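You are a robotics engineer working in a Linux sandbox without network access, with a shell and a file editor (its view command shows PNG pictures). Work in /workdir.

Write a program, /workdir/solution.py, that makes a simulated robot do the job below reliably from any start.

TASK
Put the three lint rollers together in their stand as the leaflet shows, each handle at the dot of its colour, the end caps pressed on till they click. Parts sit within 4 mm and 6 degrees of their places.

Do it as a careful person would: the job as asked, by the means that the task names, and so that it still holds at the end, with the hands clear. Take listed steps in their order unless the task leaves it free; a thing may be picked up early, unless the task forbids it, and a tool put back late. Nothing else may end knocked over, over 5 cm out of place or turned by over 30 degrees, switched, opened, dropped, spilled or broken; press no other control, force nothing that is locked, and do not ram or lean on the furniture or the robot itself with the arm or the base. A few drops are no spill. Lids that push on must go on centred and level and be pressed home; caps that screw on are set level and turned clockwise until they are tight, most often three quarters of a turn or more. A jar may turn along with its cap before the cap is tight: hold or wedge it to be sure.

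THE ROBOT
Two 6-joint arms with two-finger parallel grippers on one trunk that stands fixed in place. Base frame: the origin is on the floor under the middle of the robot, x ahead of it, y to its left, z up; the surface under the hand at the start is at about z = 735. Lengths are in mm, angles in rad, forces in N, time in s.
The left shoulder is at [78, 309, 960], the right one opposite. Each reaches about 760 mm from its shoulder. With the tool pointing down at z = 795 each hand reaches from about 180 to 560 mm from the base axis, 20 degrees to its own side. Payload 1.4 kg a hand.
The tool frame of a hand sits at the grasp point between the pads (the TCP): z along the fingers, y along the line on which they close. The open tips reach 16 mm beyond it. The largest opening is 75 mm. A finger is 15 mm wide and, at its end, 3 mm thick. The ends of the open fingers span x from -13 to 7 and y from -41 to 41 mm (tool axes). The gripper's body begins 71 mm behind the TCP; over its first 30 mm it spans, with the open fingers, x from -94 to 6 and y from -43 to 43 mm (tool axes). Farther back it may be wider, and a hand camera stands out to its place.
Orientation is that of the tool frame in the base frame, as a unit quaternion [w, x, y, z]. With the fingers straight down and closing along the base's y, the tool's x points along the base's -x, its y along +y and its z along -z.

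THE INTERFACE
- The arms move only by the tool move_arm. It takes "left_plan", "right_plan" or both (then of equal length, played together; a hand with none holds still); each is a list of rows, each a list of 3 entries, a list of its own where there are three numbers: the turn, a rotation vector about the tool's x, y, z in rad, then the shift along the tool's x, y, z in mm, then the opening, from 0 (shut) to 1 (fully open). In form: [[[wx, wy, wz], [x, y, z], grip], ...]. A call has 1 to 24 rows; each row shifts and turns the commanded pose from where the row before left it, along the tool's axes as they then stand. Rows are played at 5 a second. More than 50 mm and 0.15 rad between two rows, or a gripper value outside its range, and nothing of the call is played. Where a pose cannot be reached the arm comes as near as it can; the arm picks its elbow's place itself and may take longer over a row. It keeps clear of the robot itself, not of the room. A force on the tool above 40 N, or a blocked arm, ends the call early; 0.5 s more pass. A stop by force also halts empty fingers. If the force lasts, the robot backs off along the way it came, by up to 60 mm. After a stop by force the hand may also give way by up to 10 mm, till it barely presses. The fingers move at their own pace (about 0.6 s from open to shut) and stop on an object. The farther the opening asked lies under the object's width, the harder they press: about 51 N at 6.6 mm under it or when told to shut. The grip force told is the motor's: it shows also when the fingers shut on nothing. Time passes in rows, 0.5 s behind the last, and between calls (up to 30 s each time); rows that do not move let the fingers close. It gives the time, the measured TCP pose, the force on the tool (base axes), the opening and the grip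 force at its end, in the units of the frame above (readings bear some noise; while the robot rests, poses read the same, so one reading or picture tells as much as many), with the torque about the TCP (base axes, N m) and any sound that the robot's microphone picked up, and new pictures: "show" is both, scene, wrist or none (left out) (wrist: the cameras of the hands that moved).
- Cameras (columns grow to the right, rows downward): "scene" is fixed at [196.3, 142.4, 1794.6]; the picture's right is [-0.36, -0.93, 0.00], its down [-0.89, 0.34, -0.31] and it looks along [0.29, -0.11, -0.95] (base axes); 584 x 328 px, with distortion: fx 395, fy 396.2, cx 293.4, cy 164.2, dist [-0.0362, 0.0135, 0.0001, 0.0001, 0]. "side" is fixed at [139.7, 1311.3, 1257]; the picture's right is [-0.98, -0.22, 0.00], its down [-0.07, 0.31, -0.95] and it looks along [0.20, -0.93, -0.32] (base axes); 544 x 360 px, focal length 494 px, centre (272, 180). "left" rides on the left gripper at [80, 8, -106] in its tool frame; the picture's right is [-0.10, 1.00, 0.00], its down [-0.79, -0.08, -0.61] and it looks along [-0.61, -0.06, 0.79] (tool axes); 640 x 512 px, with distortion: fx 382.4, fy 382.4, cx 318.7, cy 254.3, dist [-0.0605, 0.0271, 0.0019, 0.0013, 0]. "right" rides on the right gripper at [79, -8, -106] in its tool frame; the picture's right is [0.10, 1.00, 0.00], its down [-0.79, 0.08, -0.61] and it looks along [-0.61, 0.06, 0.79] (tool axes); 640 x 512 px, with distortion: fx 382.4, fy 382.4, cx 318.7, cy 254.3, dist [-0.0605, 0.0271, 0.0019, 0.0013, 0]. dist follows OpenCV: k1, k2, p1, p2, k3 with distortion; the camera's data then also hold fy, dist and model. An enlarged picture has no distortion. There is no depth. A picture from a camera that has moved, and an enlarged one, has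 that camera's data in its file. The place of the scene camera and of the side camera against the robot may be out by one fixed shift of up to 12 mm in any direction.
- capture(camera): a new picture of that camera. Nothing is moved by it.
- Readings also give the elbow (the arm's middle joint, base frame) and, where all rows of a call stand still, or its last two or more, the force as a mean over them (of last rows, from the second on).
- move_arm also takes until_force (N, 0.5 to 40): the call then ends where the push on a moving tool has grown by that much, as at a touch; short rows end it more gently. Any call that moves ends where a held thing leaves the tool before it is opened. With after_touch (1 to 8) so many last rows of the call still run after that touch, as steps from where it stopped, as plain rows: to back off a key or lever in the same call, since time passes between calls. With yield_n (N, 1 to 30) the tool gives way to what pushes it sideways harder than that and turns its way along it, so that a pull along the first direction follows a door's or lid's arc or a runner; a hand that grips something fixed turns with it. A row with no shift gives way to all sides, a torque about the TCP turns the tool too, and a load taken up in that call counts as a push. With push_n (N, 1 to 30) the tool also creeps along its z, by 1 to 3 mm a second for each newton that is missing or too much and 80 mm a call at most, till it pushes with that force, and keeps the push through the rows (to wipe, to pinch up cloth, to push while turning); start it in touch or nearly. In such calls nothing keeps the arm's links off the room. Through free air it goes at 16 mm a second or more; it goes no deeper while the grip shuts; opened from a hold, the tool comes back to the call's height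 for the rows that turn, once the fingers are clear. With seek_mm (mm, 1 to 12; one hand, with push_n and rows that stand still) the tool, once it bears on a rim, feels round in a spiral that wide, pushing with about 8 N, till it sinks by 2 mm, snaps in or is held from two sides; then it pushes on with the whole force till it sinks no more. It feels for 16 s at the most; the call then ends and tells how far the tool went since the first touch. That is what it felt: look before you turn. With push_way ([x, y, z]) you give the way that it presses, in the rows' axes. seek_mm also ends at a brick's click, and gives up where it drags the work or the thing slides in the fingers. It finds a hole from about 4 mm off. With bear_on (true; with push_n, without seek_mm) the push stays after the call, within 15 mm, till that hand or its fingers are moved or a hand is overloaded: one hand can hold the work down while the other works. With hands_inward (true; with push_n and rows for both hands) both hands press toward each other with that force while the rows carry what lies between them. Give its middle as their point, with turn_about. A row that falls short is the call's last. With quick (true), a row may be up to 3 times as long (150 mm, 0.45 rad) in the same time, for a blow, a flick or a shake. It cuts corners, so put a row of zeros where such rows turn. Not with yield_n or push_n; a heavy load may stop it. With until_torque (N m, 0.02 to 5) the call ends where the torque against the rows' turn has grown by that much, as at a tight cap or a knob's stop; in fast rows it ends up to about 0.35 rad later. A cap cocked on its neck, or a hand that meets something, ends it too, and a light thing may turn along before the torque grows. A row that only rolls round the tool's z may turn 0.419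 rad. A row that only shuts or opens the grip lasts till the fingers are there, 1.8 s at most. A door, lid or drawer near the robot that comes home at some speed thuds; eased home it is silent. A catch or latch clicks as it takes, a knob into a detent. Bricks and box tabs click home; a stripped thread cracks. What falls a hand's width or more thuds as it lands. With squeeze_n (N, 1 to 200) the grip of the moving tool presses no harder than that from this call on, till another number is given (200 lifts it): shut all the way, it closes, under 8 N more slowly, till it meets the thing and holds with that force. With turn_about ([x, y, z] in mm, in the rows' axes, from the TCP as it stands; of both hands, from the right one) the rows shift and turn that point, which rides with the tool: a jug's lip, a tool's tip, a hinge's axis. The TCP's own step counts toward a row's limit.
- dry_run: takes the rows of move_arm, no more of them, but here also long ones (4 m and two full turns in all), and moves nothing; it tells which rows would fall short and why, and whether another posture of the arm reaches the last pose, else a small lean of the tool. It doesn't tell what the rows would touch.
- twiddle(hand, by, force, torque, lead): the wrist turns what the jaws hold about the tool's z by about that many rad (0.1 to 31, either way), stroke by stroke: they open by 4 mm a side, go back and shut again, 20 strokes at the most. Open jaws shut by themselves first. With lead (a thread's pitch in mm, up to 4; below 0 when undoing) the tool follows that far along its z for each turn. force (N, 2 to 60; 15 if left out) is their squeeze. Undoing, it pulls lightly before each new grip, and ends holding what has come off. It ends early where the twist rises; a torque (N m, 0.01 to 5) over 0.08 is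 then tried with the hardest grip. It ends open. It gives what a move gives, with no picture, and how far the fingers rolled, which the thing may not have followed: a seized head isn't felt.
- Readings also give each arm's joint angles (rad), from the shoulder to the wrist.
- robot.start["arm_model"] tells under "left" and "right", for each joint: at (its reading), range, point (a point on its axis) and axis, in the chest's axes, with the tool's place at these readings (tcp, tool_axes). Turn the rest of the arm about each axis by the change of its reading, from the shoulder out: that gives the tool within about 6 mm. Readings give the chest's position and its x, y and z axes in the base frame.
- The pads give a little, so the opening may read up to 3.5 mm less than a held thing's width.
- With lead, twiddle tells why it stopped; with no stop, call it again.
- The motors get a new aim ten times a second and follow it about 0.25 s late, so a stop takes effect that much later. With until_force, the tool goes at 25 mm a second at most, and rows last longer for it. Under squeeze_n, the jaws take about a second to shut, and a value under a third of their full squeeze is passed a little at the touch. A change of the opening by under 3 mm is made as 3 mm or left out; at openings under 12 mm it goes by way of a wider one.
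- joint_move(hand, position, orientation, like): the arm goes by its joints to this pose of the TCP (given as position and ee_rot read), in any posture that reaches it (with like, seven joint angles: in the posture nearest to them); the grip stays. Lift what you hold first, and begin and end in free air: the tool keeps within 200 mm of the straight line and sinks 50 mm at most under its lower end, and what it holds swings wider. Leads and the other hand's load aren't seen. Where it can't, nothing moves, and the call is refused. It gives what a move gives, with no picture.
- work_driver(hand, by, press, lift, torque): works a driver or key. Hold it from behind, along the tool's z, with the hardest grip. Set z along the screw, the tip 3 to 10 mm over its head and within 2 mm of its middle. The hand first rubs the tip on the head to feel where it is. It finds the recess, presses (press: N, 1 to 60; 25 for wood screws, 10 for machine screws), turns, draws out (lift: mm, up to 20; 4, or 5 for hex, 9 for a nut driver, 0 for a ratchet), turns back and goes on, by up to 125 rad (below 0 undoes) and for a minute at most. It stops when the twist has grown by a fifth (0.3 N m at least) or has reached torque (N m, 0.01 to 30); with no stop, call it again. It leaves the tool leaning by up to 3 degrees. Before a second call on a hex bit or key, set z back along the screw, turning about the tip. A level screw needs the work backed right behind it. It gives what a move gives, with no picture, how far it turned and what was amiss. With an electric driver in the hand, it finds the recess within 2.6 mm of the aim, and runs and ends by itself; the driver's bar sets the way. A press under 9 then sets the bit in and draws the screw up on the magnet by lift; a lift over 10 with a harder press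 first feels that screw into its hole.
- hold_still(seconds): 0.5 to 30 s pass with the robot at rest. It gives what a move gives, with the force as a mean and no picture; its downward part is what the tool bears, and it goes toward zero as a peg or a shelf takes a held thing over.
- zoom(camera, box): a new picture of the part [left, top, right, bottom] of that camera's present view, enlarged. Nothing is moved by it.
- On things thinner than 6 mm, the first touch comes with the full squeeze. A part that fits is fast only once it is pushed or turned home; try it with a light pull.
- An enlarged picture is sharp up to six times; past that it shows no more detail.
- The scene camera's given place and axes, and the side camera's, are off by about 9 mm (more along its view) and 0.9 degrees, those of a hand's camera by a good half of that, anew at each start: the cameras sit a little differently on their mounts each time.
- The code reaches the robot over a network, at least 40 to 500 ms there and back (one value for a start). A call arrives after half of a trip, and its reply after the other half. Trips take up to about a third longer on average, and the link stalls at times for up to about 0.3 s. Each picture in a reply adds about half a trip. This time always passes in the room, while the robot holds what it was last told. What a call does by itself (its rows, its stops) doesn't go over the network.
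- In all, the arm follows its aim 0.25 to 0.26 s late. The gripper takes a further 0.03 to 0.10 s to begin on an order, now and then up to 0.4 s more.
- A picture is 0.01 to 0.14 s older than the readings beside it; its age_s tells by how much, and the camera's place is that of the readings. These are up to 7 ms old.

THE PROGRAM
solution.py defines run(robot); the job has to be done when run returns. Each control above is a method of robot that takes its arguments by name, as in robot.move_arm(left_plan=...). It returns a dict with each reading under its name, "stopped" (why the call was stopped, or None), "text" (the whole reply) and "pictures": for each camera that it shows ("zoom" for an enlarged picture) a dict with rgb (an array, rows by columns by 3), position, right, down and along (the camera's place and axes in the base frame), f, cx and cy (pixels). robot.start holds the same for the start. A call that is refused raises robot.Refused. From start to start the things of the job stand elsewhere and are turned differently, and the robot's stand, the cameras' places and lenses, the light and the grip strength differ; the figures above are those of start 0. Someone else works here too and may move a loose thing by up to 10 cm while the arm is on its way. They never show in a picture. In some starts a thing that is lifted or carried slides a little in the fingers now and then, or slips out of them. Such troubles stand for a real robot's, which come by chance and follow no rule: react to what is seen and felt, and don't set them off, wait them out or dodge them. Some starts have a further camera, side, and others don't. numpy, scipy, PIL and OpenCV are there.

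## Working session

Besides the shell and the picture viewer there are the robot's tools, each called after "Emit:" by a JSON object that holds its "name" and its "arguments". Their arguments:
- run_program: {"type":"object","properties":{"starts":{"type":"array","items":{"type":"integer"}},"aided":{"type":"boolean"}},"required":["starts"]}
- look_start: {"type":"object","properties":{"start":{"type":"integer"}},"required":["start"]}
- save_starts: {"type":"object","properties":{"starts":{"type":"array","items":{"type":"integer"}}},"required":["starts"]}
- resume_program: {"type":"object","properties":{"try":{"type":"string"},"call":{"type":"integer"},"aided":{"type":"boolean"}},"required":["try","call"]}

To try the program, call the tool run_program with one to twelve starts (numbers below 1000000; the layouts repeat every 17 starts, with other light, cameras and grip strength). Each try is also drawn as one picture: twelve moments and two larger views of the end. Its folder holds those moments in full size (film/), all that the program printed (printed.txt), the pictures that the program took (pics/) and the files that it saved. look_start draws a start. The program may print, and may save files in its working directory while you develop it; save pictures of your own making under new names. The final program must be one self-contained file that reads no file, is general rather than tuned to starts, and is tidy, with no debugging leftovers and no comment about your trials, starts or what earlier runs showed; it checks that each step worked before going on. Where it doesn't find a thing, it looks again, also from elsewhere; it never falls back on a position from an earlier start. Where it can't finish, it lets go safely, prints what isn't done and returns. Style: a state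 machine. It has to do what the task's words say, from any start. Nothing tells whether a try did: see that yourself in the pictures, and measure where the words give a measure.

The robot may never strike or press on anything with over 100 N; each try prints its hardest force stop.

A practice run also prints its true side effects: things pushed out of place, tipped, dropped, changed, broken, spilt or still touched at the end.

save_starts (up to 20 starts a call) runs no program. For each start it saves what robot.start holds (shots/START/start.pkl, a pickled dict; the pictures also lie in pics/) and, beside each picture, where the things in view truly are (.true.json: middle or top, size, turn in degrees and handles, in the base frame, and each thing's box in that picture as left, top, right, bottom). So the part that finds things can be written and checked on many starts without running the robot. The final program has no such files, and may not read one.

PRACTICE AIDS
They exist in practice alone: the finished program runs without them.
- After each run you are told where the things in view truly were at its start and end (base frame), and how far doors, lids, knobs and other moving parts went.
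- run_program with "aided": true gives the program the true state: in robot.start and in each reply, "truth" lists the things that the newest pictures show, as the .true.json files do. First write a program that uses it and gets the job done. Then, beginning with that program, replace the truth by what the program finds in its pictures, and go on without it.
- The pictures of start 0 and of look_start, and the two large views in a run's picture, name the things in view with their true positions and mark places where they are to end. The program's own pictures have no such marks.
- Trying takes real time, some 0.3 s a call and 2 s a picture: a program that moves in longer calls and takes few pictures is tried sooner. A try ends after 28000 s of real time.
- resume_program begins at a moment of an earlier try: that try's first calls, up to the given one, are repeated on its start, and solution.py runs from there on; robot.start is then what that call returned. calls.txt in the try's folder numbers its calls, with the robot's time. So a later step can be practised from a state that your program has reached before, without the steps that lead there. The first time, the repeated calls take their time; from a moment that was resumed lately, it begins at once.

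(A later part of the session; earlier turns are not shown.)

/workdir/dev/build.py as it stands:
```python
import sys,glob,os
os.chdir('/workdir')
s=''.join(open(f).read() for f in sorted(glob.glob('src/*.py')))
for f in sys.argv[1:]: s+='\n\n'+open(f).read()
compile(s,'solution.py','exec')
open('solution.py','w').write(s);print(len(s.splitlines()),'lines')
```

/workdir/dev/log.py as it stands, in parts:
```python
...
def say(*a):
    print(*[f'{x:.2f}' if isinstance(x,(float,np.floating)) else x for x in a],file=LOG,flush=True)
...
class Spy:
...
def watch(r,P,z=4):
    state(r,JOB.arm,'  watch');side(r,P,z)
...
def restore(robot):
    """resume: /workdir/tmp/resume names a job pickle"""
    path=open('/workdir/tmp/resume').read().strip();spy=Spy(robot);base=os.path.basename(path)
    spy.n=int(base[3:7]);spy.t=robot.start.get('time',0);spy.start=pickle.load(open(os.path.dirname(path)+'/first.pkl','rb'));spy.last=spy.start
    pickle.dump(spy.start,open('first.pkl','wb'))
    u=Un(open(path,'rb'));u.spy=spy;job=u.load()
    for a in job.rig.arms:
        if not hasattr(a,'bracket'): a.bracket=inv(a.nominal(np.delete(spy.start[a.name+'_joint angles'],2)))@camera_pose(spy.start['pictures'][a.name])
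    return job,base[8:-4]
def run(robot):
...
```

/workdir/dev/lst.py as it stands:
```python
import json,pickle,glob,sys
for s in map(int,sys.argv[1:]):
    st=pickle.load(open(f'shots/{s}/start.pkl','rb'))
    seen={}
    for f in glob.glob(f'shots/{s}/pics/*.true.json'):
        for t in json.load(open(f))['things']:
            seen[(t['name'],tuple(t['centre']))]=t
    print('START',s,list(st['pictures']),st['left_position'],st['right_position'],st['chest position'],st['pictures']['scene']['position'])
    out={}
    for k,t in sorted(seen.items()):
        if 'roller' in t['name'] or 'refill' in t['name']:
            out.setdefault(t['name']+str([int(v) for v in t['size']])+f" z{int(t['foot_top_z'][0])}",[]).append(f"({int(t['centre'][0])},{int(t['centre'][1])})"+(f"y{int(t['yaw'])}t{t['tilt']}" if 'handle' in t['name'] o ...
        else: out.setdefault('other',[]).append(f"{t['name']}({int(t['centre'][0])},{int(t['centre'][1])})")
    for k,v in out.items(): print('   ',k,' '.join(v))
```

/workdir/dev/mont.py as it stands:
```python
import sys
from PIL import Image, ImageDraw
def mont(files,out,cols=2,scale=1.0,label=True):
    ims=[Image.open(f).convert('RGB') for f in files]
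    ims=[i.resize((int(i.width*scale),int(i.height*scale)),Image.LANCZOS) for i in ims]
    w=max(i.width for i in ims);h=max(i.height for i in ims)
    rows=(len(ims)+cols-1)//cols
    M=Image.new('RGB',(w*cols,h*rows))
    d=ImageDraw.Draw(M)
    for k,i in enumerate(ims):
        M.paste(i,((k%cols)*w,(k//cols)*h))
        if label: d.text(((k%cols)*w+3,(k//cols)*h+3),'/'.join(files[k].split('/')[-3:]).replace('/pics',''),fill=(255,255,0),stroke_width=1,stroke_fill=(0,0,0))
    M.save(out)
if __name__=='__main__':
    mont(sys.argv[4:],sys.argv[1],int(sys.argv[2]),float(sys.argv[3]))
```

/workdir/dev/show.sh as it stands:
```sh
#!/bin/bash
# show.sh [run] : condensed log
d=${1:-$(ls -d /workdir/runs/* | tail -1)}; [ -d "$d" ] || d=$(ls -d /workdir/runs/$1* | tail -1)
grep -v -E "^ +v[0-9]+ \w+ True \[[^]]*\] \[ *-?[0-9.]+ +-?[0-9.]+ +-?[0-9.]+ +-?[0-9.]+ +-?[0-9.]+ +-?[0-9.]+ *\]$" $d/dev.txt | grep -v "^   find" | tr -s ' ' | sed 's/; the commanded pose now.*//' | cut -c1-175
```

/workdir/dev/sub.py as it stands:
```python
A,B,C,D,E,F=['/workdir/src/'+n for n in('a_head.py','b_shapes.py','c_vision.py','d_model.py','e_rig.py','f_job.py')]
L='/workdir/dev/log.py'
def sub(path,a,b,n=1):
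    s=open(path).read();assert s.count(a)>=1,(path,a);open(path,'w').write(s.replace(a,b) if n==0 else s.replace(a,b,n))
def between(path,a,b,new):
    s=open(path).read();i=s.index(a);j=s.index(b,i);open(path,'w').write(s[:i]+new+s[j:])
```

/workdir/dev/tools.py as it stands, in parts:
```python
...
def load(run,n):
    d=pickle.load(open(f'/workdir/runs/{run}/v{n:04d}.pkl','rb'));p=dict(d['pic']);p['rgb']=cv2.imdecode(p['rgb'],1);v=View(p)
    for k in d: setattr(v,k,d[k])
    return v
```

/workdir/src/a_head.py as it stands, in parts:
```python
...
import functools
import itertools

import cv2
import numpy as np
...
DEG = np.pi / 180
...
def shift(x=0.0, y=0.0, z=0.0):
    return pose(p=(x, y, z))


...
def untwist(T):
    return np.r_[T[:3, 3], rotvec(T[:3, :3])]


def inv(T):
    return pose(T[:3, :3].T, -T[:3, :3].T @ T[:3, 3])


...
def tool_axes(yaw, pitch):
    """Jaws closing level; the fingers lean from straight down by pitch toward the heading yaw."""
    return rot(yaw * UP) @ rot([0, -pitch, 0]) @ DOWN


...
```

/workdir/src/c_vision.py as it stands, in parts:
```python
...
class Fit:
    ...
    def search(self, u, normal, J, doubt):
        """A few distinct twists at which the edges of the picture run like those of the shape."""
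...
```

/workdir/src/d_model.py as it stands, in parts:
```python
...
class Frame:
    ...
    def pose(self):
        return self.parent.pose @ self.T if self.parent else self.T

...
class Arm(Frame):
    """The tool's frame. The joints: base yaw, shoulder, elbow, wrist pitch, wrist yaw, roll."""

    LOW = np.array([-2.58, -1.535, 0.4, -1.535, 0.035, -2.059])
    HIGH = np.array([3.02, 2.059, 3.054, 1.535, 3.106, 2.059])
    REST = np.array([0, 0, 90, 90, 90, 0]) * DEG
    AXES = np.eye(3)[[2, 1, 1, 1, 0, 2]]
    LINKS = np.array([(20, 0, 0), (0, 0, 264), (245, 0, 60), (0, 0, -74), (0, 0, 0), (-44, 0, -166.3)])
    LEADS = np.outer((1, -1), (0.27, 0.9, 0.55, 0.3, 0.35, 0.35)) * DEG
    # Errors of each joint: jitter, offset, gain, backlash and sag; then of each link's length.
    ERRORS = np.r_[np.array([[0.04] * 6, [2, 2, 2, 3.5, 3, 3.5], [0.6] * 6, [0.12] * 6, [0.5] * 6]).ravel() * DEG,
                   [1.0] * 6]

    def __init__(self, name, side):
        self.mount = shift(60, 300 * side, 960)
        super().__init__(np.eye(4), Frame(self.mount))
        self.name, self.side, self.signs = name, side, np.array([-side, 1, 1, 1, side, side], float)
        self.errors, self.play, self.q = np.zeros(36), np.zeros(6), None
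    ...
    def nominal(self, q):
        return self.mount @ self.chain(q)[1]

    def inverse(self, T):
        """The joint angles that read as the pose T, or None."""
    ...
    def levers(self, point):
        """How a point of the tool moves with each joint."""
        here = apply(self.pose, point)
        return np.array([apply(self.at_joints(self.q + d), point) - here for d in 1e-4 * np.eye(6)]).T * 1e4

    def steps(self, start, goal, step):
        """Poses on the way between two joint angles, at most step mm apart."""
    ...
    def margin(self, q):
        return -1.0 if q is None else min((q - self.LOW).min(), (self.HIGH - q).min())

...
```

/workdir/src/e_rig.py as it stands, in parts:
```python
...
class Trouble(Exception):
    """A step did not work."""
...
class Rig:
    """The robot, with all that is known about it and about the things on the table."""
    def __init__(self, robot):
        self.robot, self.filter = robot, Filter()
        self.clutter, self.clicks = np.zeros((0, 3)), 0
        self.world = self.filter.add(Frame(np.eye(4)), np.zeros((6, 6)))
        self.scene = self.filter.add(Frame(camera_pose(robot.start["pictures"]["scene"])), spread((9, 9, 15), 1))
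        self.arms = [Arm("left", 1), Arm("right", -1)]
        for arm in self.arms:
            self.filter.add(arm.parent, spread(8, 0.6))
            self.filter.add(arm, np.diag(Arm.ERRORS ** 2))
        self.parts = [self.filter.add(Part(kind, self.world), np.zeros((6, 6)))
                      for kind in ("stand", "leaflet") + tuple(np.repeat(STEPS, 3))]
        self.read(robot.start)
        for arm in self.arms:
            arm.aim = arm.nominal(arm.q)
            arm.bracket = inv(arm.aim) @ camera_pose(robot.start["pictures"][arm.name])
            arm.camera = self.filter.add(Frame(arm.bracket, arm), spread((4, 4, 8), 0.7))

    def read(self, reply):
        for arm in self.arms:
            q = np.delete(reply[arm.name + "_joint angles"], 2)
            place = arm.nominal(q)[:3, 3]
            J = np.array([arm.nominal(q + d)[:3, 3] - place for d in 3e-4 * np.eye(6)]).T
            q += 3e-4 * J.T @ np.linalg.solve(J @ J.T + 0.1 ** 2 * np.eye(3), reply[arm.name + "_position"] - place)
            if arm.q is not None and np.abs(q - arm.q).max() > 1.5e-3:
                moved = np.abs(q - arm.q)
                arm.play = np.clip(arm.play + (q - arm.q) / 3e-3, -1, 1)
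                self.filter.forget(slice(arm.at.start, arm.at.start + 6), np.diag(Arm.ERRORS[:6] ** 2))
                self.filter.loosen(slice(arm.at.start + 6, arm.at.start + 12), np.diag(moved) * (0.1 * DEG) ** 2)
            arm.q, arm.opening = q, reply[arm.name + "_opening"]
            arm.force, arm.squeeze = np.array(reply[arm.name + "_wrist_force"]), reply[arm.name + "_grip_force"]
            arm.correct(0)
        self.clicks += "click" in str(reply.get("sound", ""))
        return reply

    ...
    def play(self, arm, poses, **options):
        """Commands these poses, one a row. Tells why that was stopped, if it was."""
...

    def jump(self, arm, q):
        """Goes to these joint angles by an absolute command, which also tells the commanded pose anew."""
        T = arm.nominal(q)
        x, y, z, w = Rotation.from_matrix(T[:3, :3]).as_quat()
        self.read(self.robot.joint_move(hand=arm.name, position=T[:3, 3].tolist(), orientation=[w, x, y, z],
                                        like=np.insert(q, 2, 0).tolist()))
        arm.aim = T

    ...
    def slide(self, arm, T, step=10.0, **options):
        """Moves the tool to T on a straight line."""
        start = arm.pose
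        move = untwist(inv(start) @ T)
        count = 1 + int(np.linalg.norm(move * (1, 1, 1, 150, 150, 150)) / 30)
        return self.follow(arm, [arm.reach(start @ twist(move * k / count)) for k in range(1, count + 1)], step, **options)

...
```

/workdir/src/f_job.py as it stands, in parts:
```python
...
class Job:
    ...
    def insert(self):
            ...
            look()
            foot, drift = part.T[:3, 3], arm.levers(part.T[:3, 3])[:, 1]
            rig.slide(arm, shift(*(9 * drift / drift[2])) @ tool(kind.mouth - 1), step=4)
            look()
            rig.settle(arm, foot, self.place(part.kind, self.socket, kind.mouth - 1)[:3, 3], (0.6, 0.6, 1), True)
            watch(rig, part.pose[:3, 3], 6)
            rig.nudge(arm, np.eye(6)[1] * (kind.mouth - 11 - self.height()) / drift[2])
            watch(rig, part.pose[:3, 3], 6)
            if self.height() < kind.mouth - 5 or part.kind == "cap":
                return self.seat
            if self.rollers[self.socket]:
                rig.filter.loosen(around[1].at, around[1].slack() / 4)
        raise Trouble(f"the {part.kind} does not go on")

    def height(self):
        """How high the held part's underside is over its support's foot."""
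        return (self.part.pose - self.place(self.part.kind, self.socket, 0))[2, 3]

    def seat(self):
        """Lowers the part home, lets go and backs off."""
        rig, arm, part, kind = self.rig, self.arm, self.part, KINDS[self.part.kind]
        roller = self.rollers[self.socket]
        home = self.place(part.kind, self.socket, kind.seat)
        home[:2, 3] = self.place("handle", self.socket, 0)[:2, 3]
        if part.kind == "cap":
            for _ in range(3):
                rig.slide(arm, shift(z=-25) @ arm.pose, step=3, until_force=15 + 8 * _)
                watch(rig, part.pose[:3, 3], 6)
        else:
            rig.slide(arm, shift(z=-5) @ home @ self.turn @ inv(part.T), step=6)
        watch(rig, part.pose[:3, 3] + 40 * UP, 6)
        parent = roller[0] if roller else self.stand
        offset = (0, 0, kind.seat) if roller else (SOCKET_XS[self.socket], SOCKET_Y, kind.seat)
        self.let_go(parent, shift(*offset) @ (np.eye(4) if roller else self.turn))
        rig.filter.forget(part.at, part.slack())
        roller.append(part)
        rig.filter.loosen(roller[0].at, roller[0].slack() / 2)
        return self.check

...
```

```bash
cd /workdir; python3 - <<'EOF'
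exec(open('/workdir/dev/sub.py').read())
sub(E,"""self.clicks += "click" in str(reply.get("sound", ""))""","""self.sounds += re.findall(r"[a-z]+", str(reply.get("heard", "")))""")
sub(E,"self.clutter, self.clicks = np.zeros((0, 3)), 0","self.clutter, self.sounds = np.zeros((0, 3)), []")
sub(A,"import itertools\n","import itertools\nimport re\n")
sub(D,"""    # Errors of each joint""","""    STIFFNESS = np.array([80, 80, 80, 12.5, 12.5, 12.5]) * 1000    # N mm per rad
    # Errors of each joint""")
sub(E,"""    def jump(self, arm, q):""",'''    def push_down(self, arm, point, force):
        """Bears down on what is under a point of the tool, by loading each joint with its share, and eases off."""
        rest = arm.q + arm.leads.mean(0)
        loaded = rest - force * arm.levers(point)[2] / Arm.STIFFNESS
        down = arm.steps(arm.inverse(arm.aim), loaded, 24)
        return self.play(arm, down + down[-1:] * 3 + arm.steps(loaded, rest, 24))

    def jump(self, arm, q):''')
sub(F,"""            if self.height() < kind.mouth - 5 or part.kind == "cap":
                return self.seat""","""            if self.height() < kind.mouth - 5:
                return self.press if part.kind == "cap" else self.seat""")
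between(F,'''        if part.kind == "cap":
            for _ in range(3):''','''        watch(rig, part.pose[:3, 3] + 40''','''        if part.kind != "cap":
            rig.slide(arm, shift(z=-5) @ home @ self.turn @ inv(part.T), step=6)
''')
sub(F,'''    def seat(self):''','''    def press(self):
        """Presses the cap down, harder each time, till it clicks."""
        rig, arm = self.rig, self.arm
        for force in (10, 15, 19, 23, 26, 29, 32, 34):
            rig.sounds.clear()
            rig.push_down(arm, self.part.T[:3, 3], force)
            say('   push', force, rig.sounds)
            watch(rig, self.part.pose[:3, 3], 6)
            if rig.sounds[-1:] == ["snap"]:
                return self.seat
        raise Trouble("the cap does not click")

    def seat(self):''')
sub(L,"    return job,base[8:-4]","    job.rig.sounds=getattr(job.rig,'sounds',[])\n    return job,base[8:-4]")
EOF
echo /workdir/runs/020_start0/job0427_insert.pkl > tmp/resume; python3 dev/build.py dev/log.py
```

```text
1555 lines
```

Emit:
{"name": "resume_program", "arguments": {"try": "020_start0", "call": 427, "aided": true}}

```text
start 0: the program ran to its end; ended at 611 s after 62 calls; force stops 0; side effects: none; picture: runs/027_start0/film.png
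truly, at the start (base frame, mm): roller stand middle [540.0, 132.0, 758.0], turned 100.0 degrees; red roller handle middle [515.0, 408.0, 744.0], turned -90.0 degrees; roller spool middle [437.0, 156.0, 774.0], turned 160.0 degrees; sticky refill middle [397.0, -49.0, 772.0], turned -113.0 degrees; yellow roller handle middle [511.0, 469.0, 744.0], turned -86.0 degrees; roller spool middle [403.0, 247.0, 774.0], turned 26.0 degrees; sticky refill middle [356.0, -175.0, 772.0], turned -139.0 degrees; blue roller handle middle [489.0, 329.0, 744.0], turned -80.0 degrees; roller spool middle [485.0, -71.0, 774.0], turned 125.0 degrees; sticky refill middle [651.0, -181.0, 772.0], turned 52.0 degrees; roller end cap middle [428.0, 74.0, 741.0], turned -88.0 degrees; roller end cap middle [356.0, 47.0, 741.0], turned 1.0 degrees; roller end cap middle [562.0, -148.0, 741.0], turned 170.0 degrees; pot lid middle [425.0, -250.0, 740.0], turned -90.0 degrees; bottle cap middle [425.0, -320.0, 747.0], turned -90.0 degrees; pot lid middle [500.0, -250.0, 740.0], turned -90.0 degrees
truly, at the end (base frame, mm): roller stand middle [540.0, 132.0, 758.0], turned 100.0 degrees; red roller handle middle [544.0, 60.0, 828.0], turned -80.0 degrees; roller spool middle [545.0, 60.0, 864.0], turned -178.0 degrees; sticky refill middle [545.0, 60.0, 865.0], turned -61.0 degrees; yellow roller handle middle [532.0, 131.0, 828.0], turned -79.0 degrees; sticky refill middle [520.0, 202.0, 865.0], turned -39.0 degrees; blue roller handle middle [520.0, 202.0, 828.0], turned -80.0 degrees; roller spool middle [519.0, 202.0, 864.0], turned 161.0 degrees; sticky refill middle [532.0, 131.0, 865.0], turned 62.0 degrees; roller end cap middle [544.0, 60.0, 911.0], turned -56.0 degrees;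 roller end cap middle [532.0, 131.0, 911.0], turned -8.0 degrees; roller end cap middle [571.0, -89.0, 741.0], turned 170.0 degrees; pot lid middle [500.0, -250.0, 740.0], turned -90.0 degrees; conditioner bottle middle [580.0, -240.0, 774.0], turned -96.0 degrees; pot lid middle [425.0, -250.0, 740.0], turned -90.0 degrees; bottle nozzle middle [500.0, -325.0, 743.0], turned -90.0 degrees
Trouble: a cap is not where it was
```

```bash
cd /workdir; bash dev/show.sh 027 | cut -c1-160
```

```text
#427 t530.5 INSERT cap0 l [436. 97. 788.] p35 o 35.00 g 0.10 F [-0.5 -0.3 -0.9] | in hand [ 0.9 -0.1 11.2] a35 tilt 0.4
 settle True 0 [ 0.1 -0.5 10.1] -> [ 0.1 -0.5 10.1]
#434 t538.5 watch l [548. 84. 940.] p35 o 35.00 g 29.60 F [ 2.5 -0.1 1.5] | in hand [ 0.8 -0. 11.4] a35 tilt 0.2 off [ 0.1 -0.5] h179.1
#436 t540.9 watch l [548. 84. 924.] p33 o 35.00 g 28.80 F [-1.7 0.6 -0.1] | in hand [ 0.8 -0. 11.4] a35 tilt 1.9 off [-0.3 0.2] h162.0
#437 t540.9 PRESS cap0 l [548. 84. 924.] p33 o 35.00 g 28.80 F [-1.7 0.6 -0.1] | in hand [ 0.8 -0. 11.4] a35 tilt 1.9 off [-0.3 0.2] h162.0
 push 10 []
#438 t543.6 watch l [550. 84. 925.] p33 o 35.00 g 29.30 F [-4.2 2.1 -1.3] | in hand [ 0.8 -0. 11.4] a35 tilt 1.7 off [ 1.7 -0.2] h163.8
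 push 15 []
#440 t546.5 watch l [551. 84. 925.] p33 o 35.00 g 29.00 F [ 1.4 -0.8 -0.1] | in hand [ 0.8 -0. 11.4] a35 tilt 1.7 off [ 1.9 -0.1] h163.6
 push 19 []
#442 t550.2 watch l [551. 84. 924.] p33 o 35.00 g 28.70 F [-2. 1.6 -0.4] | in hand [ 0.8 -0. 11.4] a35 tilt 1.9 off [ 2. -0.4] h162.9
 #444 move_arm None | heard: snap
 push 23 ['snap']
#444 t554.4 watch l [553. 83. 922.] p33 o 35.00 g 29.30 F [-0.9 -0.2 -1.8] | in hand [ 0.8 -0. 11.4] a35 tilt 1.6 off [ 4.1 -1.2] h160.0
#445 t554.4 SEAT cap0 l [553. 83. 922.] p33 o 35.00 g 29.30 F [-0.9 -0.2 -1.8] | in hand [ 0.8 -0. 11.4] a35 tilt 1.6 off [ 4.1 -1.2] h160.0
#445 t554.4 watch l [553. 83. 922.] p33 o 35.00 g 29.30 F [-0.9 -0.2 -1.8] | in hand [ 0.8 -0. 11.4] a35 tilt 1.6 off [ 4.1 -1.2] h160.0
#448 t558.2 CHECK cap0 l [527. 95. 974.] p34 o 52.00 g 0.00 F [ 2.5 -0.3 0.8] 
 v451 handle1 True [52 0.93 u0.36 s0] [53 0.95 u0.82 s1] [-0.1 -0.7 0.8 -0.6 0.1 -0.8]
#451 t560.4 CHOOSE cap0 l [ 462. 173. 1001.] p20 o 52.00 g 0.00 F [ 2.8 -0.9 1.3] 
#451 t560.4 FETCH cap2 l [ 462. 173. 1001.] p20 o 52.00 g 0.00 F [ 2.8 -0.9 1.3] 
 settle True 1 [-0.8 2.9 2.8] -> [ 1.9 0.4 -0.3]
#460 t573.9 LIFT cap2 l [363. 66. 753.] p25 o 34.50 g 28.90 F [-0.8 0. 1.8] | in hand [ 1.9 -0. 9.9] a25 tilt 0.3
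#462 t575.5 INSERT cap2 l [363. 64. 789.] p25 o 34.50 g 29.60 F [ 1.2 -0.1 -1.1] | in hand [1.8 0. 9.9] a26 tilt 0.5
 v465 handle0 True [23 0.66 u0.61 s1] [31 0.89 u0.81 s0] [-0.1 -0. -0.2 -0.1 0.1 -0.1]
 settle True 4 [-1.1 0.8 9. ] -> [ 1. -0.1 6.9]
#473 t589.1 watch l [539. 153. 936.] p26 o 34.50 g 29.70 F [-1.2 -0.9 -1. ] | in hand [1.8 0. 9.8] a26 tilt 0.2 off [ 1. -0.1] h175.9
#475 t591.2 watch l [538. 153. 923.] p24 o 34.50 g 29.60 F [-3.1 1.8 0. ] | in hand [1.8 0. 9.8] a26 tilt 1.6 off [-0.6 0.5] h163.1
#476 t591.2 PRESS cap2 l [538. 153. 923.] p24 o 34.50 g 29.60 F [-3.1 1.8 0. ] | in hand [1.8 0. 9.8] a26 tilt 1.6 off [-0.6 0.5] h163.1
 push 10 []
#477 t593.7 watch l [538. 153. 925.] p25 o 34.50 g 28.80 F [-5.6 0.8 -2.2] | in hand [1.8 0. 9.8] a26 tilt 1.3 off [-0.7 0.4] h165.5
 #479 move_arm None | heard: snap
 push 15 ['snap']
#479 t596.4 watch l [538. 153. 923.] p25 o 34.50 g 29.90 F [-0.1 0.1 -1.3] | in hand [1.8 0. 9.8] a26 tilt 1.2 off [-0.2 -0.1] h163.5
#480 t596.4 SEAT cap2 l [538. 153. 923.] p25 o 34.50 g 29.90 F [-0.1 0.1 -1.3] | in hand [1.8 0. 9.8] a26 tilt 1.2 off [-0.2 -0.1] h163.5
#480 t596.4 watch l [538. 153. 923.] p25 o 34.50 g 29.90 F [-0.1 0.1 -1.3] | in hand [1.8 0. 9.8] a26 tilt 1.2 off [-0.2 -0.1] h163.5
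#483 t600.0 CHECK cap2 l [514. 160. 977.] p25 o 51.50 g 0.10 F [ 1.7 -1.2 -1.1] 
 v486 handle1 True [56 0.97 u0.31 s1] [57 0.98 u0.85 s1] [-0.4 -0.6 0.7 -0.5 0.2 -2.1]
#486 t602.0 CHOOSE cap2 l [460. 173. 999.] p20 o 51.50 g 0.10 F [ 3. -1.2 0.8] 
#486 t602.0 FETCH cap1 l [460. 173. 999.] p20 o 51.50 g 0.10 F [ 3. -1.2 0.8] 
 v489 cap1 False [29 0.34 u0.10 s5] [31 0.36 u0.09 s7] [-1.2 1.8 3.8 -0.4 -0.5 -0.8]
!!!! TROUBLE a cap is not where it was
#489 t610.7 RECOVER cap1 l [507. -92. 796.] p55 o 55.70 g 0.10 F [-3.1 1.8 1. ] 
END real 102.87
```

```bash
cd /workdir; ls shots | sort -n | tr '\n' ' '; python3 dev/lst.py $(seq 0 16) | grep -E "START|stand" | sed -E 's/\[\x27scene\x27, //' | awk '{printf "%s", $0; if (NR%2==0) print ""}' | sed -E 's/\] \[[^]]*\] \[[^]]*\] \[[^]]*\] / /' | cut -c1-140; python3 dev/mont.py tmp/m.png 3 0.9 shots/0/pics/*side.png shots/{1,2,3,4,5}/pics/*scene.png
```

```text
0 1 2 3 4 5 6 7 8 9 10 11 12 13 14 15 16 START 0 'right', 'left', 'side' [ 196.3  142.4 1794.6]    roller stand[220, 84, 46] z735 (540,132)y100t0
START 1 'right', 'left', 'side' [ 111.7  165.7 1783.7]    roller stand[220, 84, 46] z735 (373,239)y107t0
START 2 'right', 'left', 'side' [ 155.2  167.3 1718.1]    roller stand[220, 84, 46] z735 (557,119)y-89t0
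START 3 'right', 'left', 'side' [ 436.2  130.2 1795. ]    roller stand[220, 84, 46] z735 (485,210)y-90t0
START 4 'right', 'left', 'side' [ 455.   156.7 1720. ]    roller stand[220, 84, 46] z735 (460,251)y43t0
START 5 'right', 'left', 'side' [ 532.8  398.  2044.9]    roller stand[220, 84, 46] z735 (399,223)y-90t0
START 6 'right', 'left', 'side' [ 548.9  300.  2085.3]    roller stand[220, 84, 46] z735 (465,294)y-79t0
START 7 'right', 'left', 'side' [  38.2   59.1 2086.8]    roller stand[220, 84, 46] z735 (557,195)y-82t0
START 8 'right', 'left', 'side' [ 648.    61.9 1714.7]    roller stand[220, 84, 46] z735 (480,133)y-96t0
START 9 'right', 'left', 'side' [ 574.   169.3 1711.8]    roller stand[220, 84, 46] z735 (443,200)y-114t0
START 10 'right', 'left', 'side' [ 643.5   20.4 2073.3]    roller stand[220, 84, 46] z735 (503,205)y-73t0
START 11 'right', 'left', 'side' [ 546.9 -137.9 2065. ]    roller stand[220, 84, 46] z735 (394,169)y-86t0
START 12 'right', 'left', 'side' [ 500.8  260.3 2062.8]    roller stand[220, 84, 46] z735 (411,230)y-101t0
START 13 'right', 'left', 'side' [ 102.9  401.3 2093.1]    roller stand[220, 84, 46] z735 (393,241)y-81t0
START 14 'right', 'left', 'side' [ 514.4  345.1 1675.2]    roller stand[220, 84, 46] z735 (393,132)y-91t0
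START 15 'right', 'left', 'side' [ 521.7  331.9 1698.2]    roller stand[220, 84, 46] z735 (479,189)y-127t0
START 16 'right', 'left', 'side' [ 304.6 -153.8 1677.3]    roller stand[220, 84, 46] z735 (351,170)y85t0
```

View /workdir/tmp/m.png

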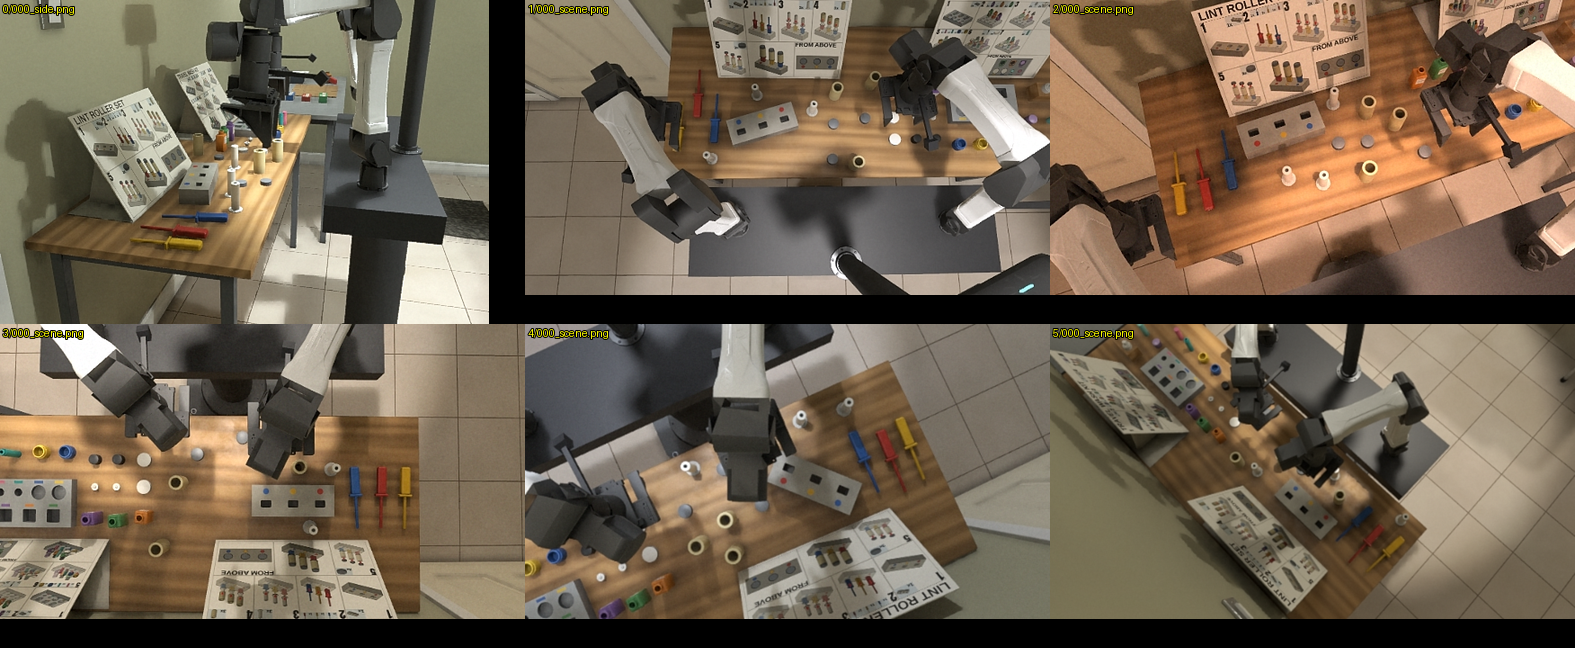

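```bash
cd /workdir; python3 - <<'EOF'
import pickle,numpy as np
def ray(s,cam,u,v):
    p=pickle.load(open(f'shots/{s}/start.pkl','rb'))['pictures'][cam]
    return np.array(p['position']),np.array(p['along'])+np.array(p['right'])*(u/.9-p['cx'])/p['f']+np.array(p['down'])*(v/.9-p['cy'])/p['f']
for z in (880,893):
  for s,cam,u,v in ((0,'side',324,207),(0,'side',446,214),(1,'scene',690-525,186),(1,'scene',688-525,276),(1,'scene',995-525,186),(3,'scene',384,374-324),(3,'scene',39,374-324),(5,'scene',1401-1050,497-324),(5,'scene',1449-1050,446-324)):
    o,d=ray(s,cam,u,v);print(s,np.round(o+d*(z-o[2])/d[2]),end='; ')
  print()
o,d=ray(0,'side',324,234);print(o+d*(420-o[1])/d[1])
EOF
python3 dev/lst.py $(seq 0 16) | grep -E "spool|refill|end cap" | grep -oE "\(([0-9]+),(-?[0-9]+)\)" | tr -d '()' | awk -F, '$1<300{printf "(%s,%s) ",$1,$2}'
```

```text
0 [162. 462. 880.]; 0 [-75. 444. 880.]; 1 [177. 447. 880.]; 1 [-64. 437. 880.]; 1 [ 177. -418.  880.]; 3 [163. 431. 880.]; 3 [ 166. -408.  880.]; 5 [180. 437. 880.]; 5 [-56. 442. 880.]; 
0 [161. 491. 893.]; 0 [-68. 474. 893.]; 1 [176. 443. 893.]; 1 [-61. 434. 893.]; 1 [ 176. -410.  893.]; 3 [167. 426. 893.]; 3 [ 169. -400.  893.]; 5 [184. 437. 893.]; 5 [-49. 441. 893.]; 
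[159.21926684 420.         797.0399277 ]
(260,11) (265,407) (241,-60) (297,-14) (233,38) (237,-138) (194,484) (238,208) (290,278) (289,70) (243,424) (269,319) (268,178) (297,-243) (248,91) (261,-56) (243,12) (276,213) (199,-252) (294,121) (218,223) (260,-133) (226,146) (204,-103) (268,-36) (297,78) (218,487) (220,330) (289,278) (197,-13) (232,51) (242,158) (261,282) (186,-10) (207,309) (227,118) (290,193) (288,111) (293,-76) (212,41) (286,-144) (293,-5) (201,351) (230,152) (259,272) 
```

```bash
cd /workdir; cat > dev/x8.py <<'EOF'
def run(robot):
    r=Rig(Spy(robot));a=r.arms[0];shown=0
    for y,z,yaw,p in ((-10,785,0,0),(-10,785,0,-20),(-10,753,0,0),(-10,753,0,-20),(-10,785,-90,0),(-10,785,-90,25),(-10,785,-135,30),(-10,785,-170,40),(-10,785,-45,0),(330,785,0,0),(330,753,0,-20),(330,785,90,0),(330,785,0,-30),(100,785,0,20)):
        R=tool_axes(yaw*DEG,p*DEG);T0=pose(R,(345,y,z));q=a.inverse(T0)
        if a.margin(q)<0: say((y,z,yaw,p),'start unreachable',q);continue
        poses=[a.nominal(a.q)]+a.steps(a.q,q,300)[3::4][:5]+[T0]+[pose(R,(x,y,z)) for x in range(310,140,-10)]
        rows=[[d[3:].tolist(),d[:3].tolist(),.8] for d in (untwist(inv(u)@v) for u,v in zip(poses,poses[1:]))]
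        t=robot.dry_run(left_plan=rows)['text'];n=len(rows)-17
        m=re.search(r'row (\d+)',t);k=int(m.group(1)) if m else None
        say((y,z,yaw,p),'first bad x',None if k is None else 310-10*(k-n-1),t[:230].replace('\n',' '))
EOF
python3 dev/build.py dev/log.py dev/x8.py
```

```text
1567 lines
```

Emit:
{"name": "run_program", "arguments": {"starts": [0], "aided": true}}

```text
start 0: the program ran to its end; ended at 1 s after 13 calls; force stops 0; side effects: none; picture: runs/028_start0/film.png
truly, at the start (base frame, mm): roller stand middle [540.0, 132.0, 758.0], turned 100.0 degrees; red roller handle middle [515.0, 408.0, 744.0], turned -90.0 degrees; roller spool middle [437.0, 156.0, 774.0], turned 160.0 degrees; sticky refill middle [397.0, -49.0, 772.0], turned -113.0 degrees; yellow roller handle middle [511.0, 469.0, 744.0], turned -86.0 degrees; roller spool middle [403.0, 247.0, 774.0], turned 26.0 degrees; sticky refill middle [356.0, -175.0, 772.0], turned -139.0 degrees; blue roller handle middle [489.0, 329.0, 744.0], turned -80.0 degrees; roller spool middle [485.0, -71.0, 774.0], turned 125.0 degrees; sticky refill middle [651.0, -181.0, 772.0], turned 52.0 degrees; roller end cap middle [428.0, 74.0, 741.0], turned -88.0 degrees; roller end cap middle [356.0, 47.0, 741.0], turned 1.0 degrees; roller end cap middle [562.0, -148.0, 741.0], turned 170.0 degrees; pot lid middle [425.0, -250.0, 740.0], turned -90.0 degrees; bottle cap middle [425.0, -320.0, 747.0], turned -90.0 degrees; pot lid middle [500.0, -250.0, 740.0], turned -90.0 degrees
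truly, at the end (base frame, mm): roller stand middle [540.0, 132.0, 758.0], turned 100.0 degrees; red roller handle middle [515.0, 408.0, 744.0], turned -90.0 degrees; roller spool middle [437.0, 156.0, 774.0], turned 160.0 degrees; sticky refill middle [397.0, -49.0, 772.0], turned -113.0 degrees; yellow roller handle middle [511.0, 469.0, 744.0], turned -86.0 degrees; roller spool middle [403.0, 247.0, 774.0], turned 26.0 degrees; sticky refill middle [356.0, -175.0, 772.0], turned -139.0 degrees; blue roller handle middle [489.0, 329.0, 744.0], turned -80.0 degrees; roller spool middle [485.0, -71.0, 774.0], turned 125.0 degrees; sticky refill middle [651.0, -181.0, 772.0], turned 52.0 degrees; roller end cap middle [428.0, 74.0, 741.0], turned -88.0 degrees; roller end cap middle [356.0, 47.0, 741.0], turned 1.0 degrees; roller end cap middle [562.0, -148.0, 741.0], turned 170.0 degrees; pot lid middle [425.0, -250.0, 740.0], turned -90.0 degrees; bottle cap middle [425.0, -320.0, 747.0], turned -90.0 degrees; pot lid middle [500.0, -250.0, 740.0], turned -90.0 degrees
```

```bash
cd /workdir; cat runs/028_start0/dev.txt | cut -c1-290
```

```text
(-10, 785, 0, 0) first bad x 160 left hand would fall short: row 19, 20 (row 19: the arm would meet the robot's body; short by 11.0 mm and 0.0 rad; no clear posture reaches the last pose from here)
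(-10, 785, 0, -20) first bad x 160 left hand would fall short: row 19, 20 (row 19: the arm would meet the robot's body; short by 8.0 mm and 0.0 rad; no clear posture reaches the last pose from here)
(-10, 753, 0, 0) first bad x 230 left hand would fall short: row 12, 13, 18, 19, 20 (row 12: the arm would meet the robot's body; short by 4.0 mm and 0.0 rad; no clear posture reaches the last pose from here; it does with the tool turned by [0.0, 0.524, 0.0] rad 
(-10, 753, 0, -20) first bad x 150 left hand would fall short: row 20 (row 20: the arm would meet the robot's body; short by 6.0 mm and 0.0 rad; no clear posture reaches the last pose from here; it does with the tool turned by [-0.175, 0.192, 0.07] rad about the ba
(-10, 785, -90, 0) first bad x 220 left hand would fall short: row 14, 15, 16, 17, 18, 19, 20, 21 (row 14: the arm would meet the robot's body; short by 7.0 mm and 0.0 rad; no clear posture reaches the last pose from here)
(-10, 785, -90, 25) first bad x 220 left hand would fall short: row 14, 15, 16, 17, 18, 19, 20, 21 (row 14: the arm would meet the robot's body; short by 7.0 mm and 0.0 rad; no clear posture reaches the last pose from here)
(-10, 785, -135, 30) first bad x 220 left hand would fall short: row 15, 16, 17, 18, 19, 20, 21, 22 (row 15: the arm would meet the robot's body; short by 11.0 mm and 0.0 rad; no clear posture reaches the last pose from here)
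(-10, 785, -170, 40) start unreachable [ 0.69  1.12  0.97  1.55  1.06 -2.41]
(-10, 785, -45, 0) first bad x 210 left hand would fall short: row 14, 15, 16, 17, 18, 19, 20 (row 14: the arm would meet the robot's body; short by 4.0 mm and 0.0 rad; no clear posture reaches the last pose from here)
(330, 785, 0, 0) first bad x 180 left hand would fall short: row 16, 17, 18, 19 (row 16: the arm would meet the robot's body; short by 12.0 mm and 0.0 rad; no clear posture reaches the last pose from here)
(330, 753, 0, -20) first bad x 150 left hand would fall short: row 19 (row 19: the arm would meet the robot's body; short by 6.0 mm and 0.0 rad; no clear posture reaches the last pose from here; it does with the tool turned by [-0.175, 0.192, 0.07] rad about the ba
(330, 785, 90, 0) first bad x 220 left hand would fall short: row 14, 15, 16, 17, 18, 19, 20, 21 (row 14: the arm would meet the robot's body; short by 8.0 mm and 0.0 rad; no clear posture reaches the last pose from here)
(330, 785, 0, -30) first bad x 160 left hand would fall short: row 18, 19 (row 18: the arm would meet the robot's body; short by 7.0 mm and 0.0 rad; no clear posture reaches the last pose from here)
(100, 785, 0, 20) first bad x 280 left hand would fall short: row 7, 8, 9, 10, 11, 12, 13, 14, 15, 16, 17, 18, 19, 20 (row 7: the arm would meet the robot's body; short by 11.0 mm and 0.0 rad; no clear posture reaches the last pose from here)
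```

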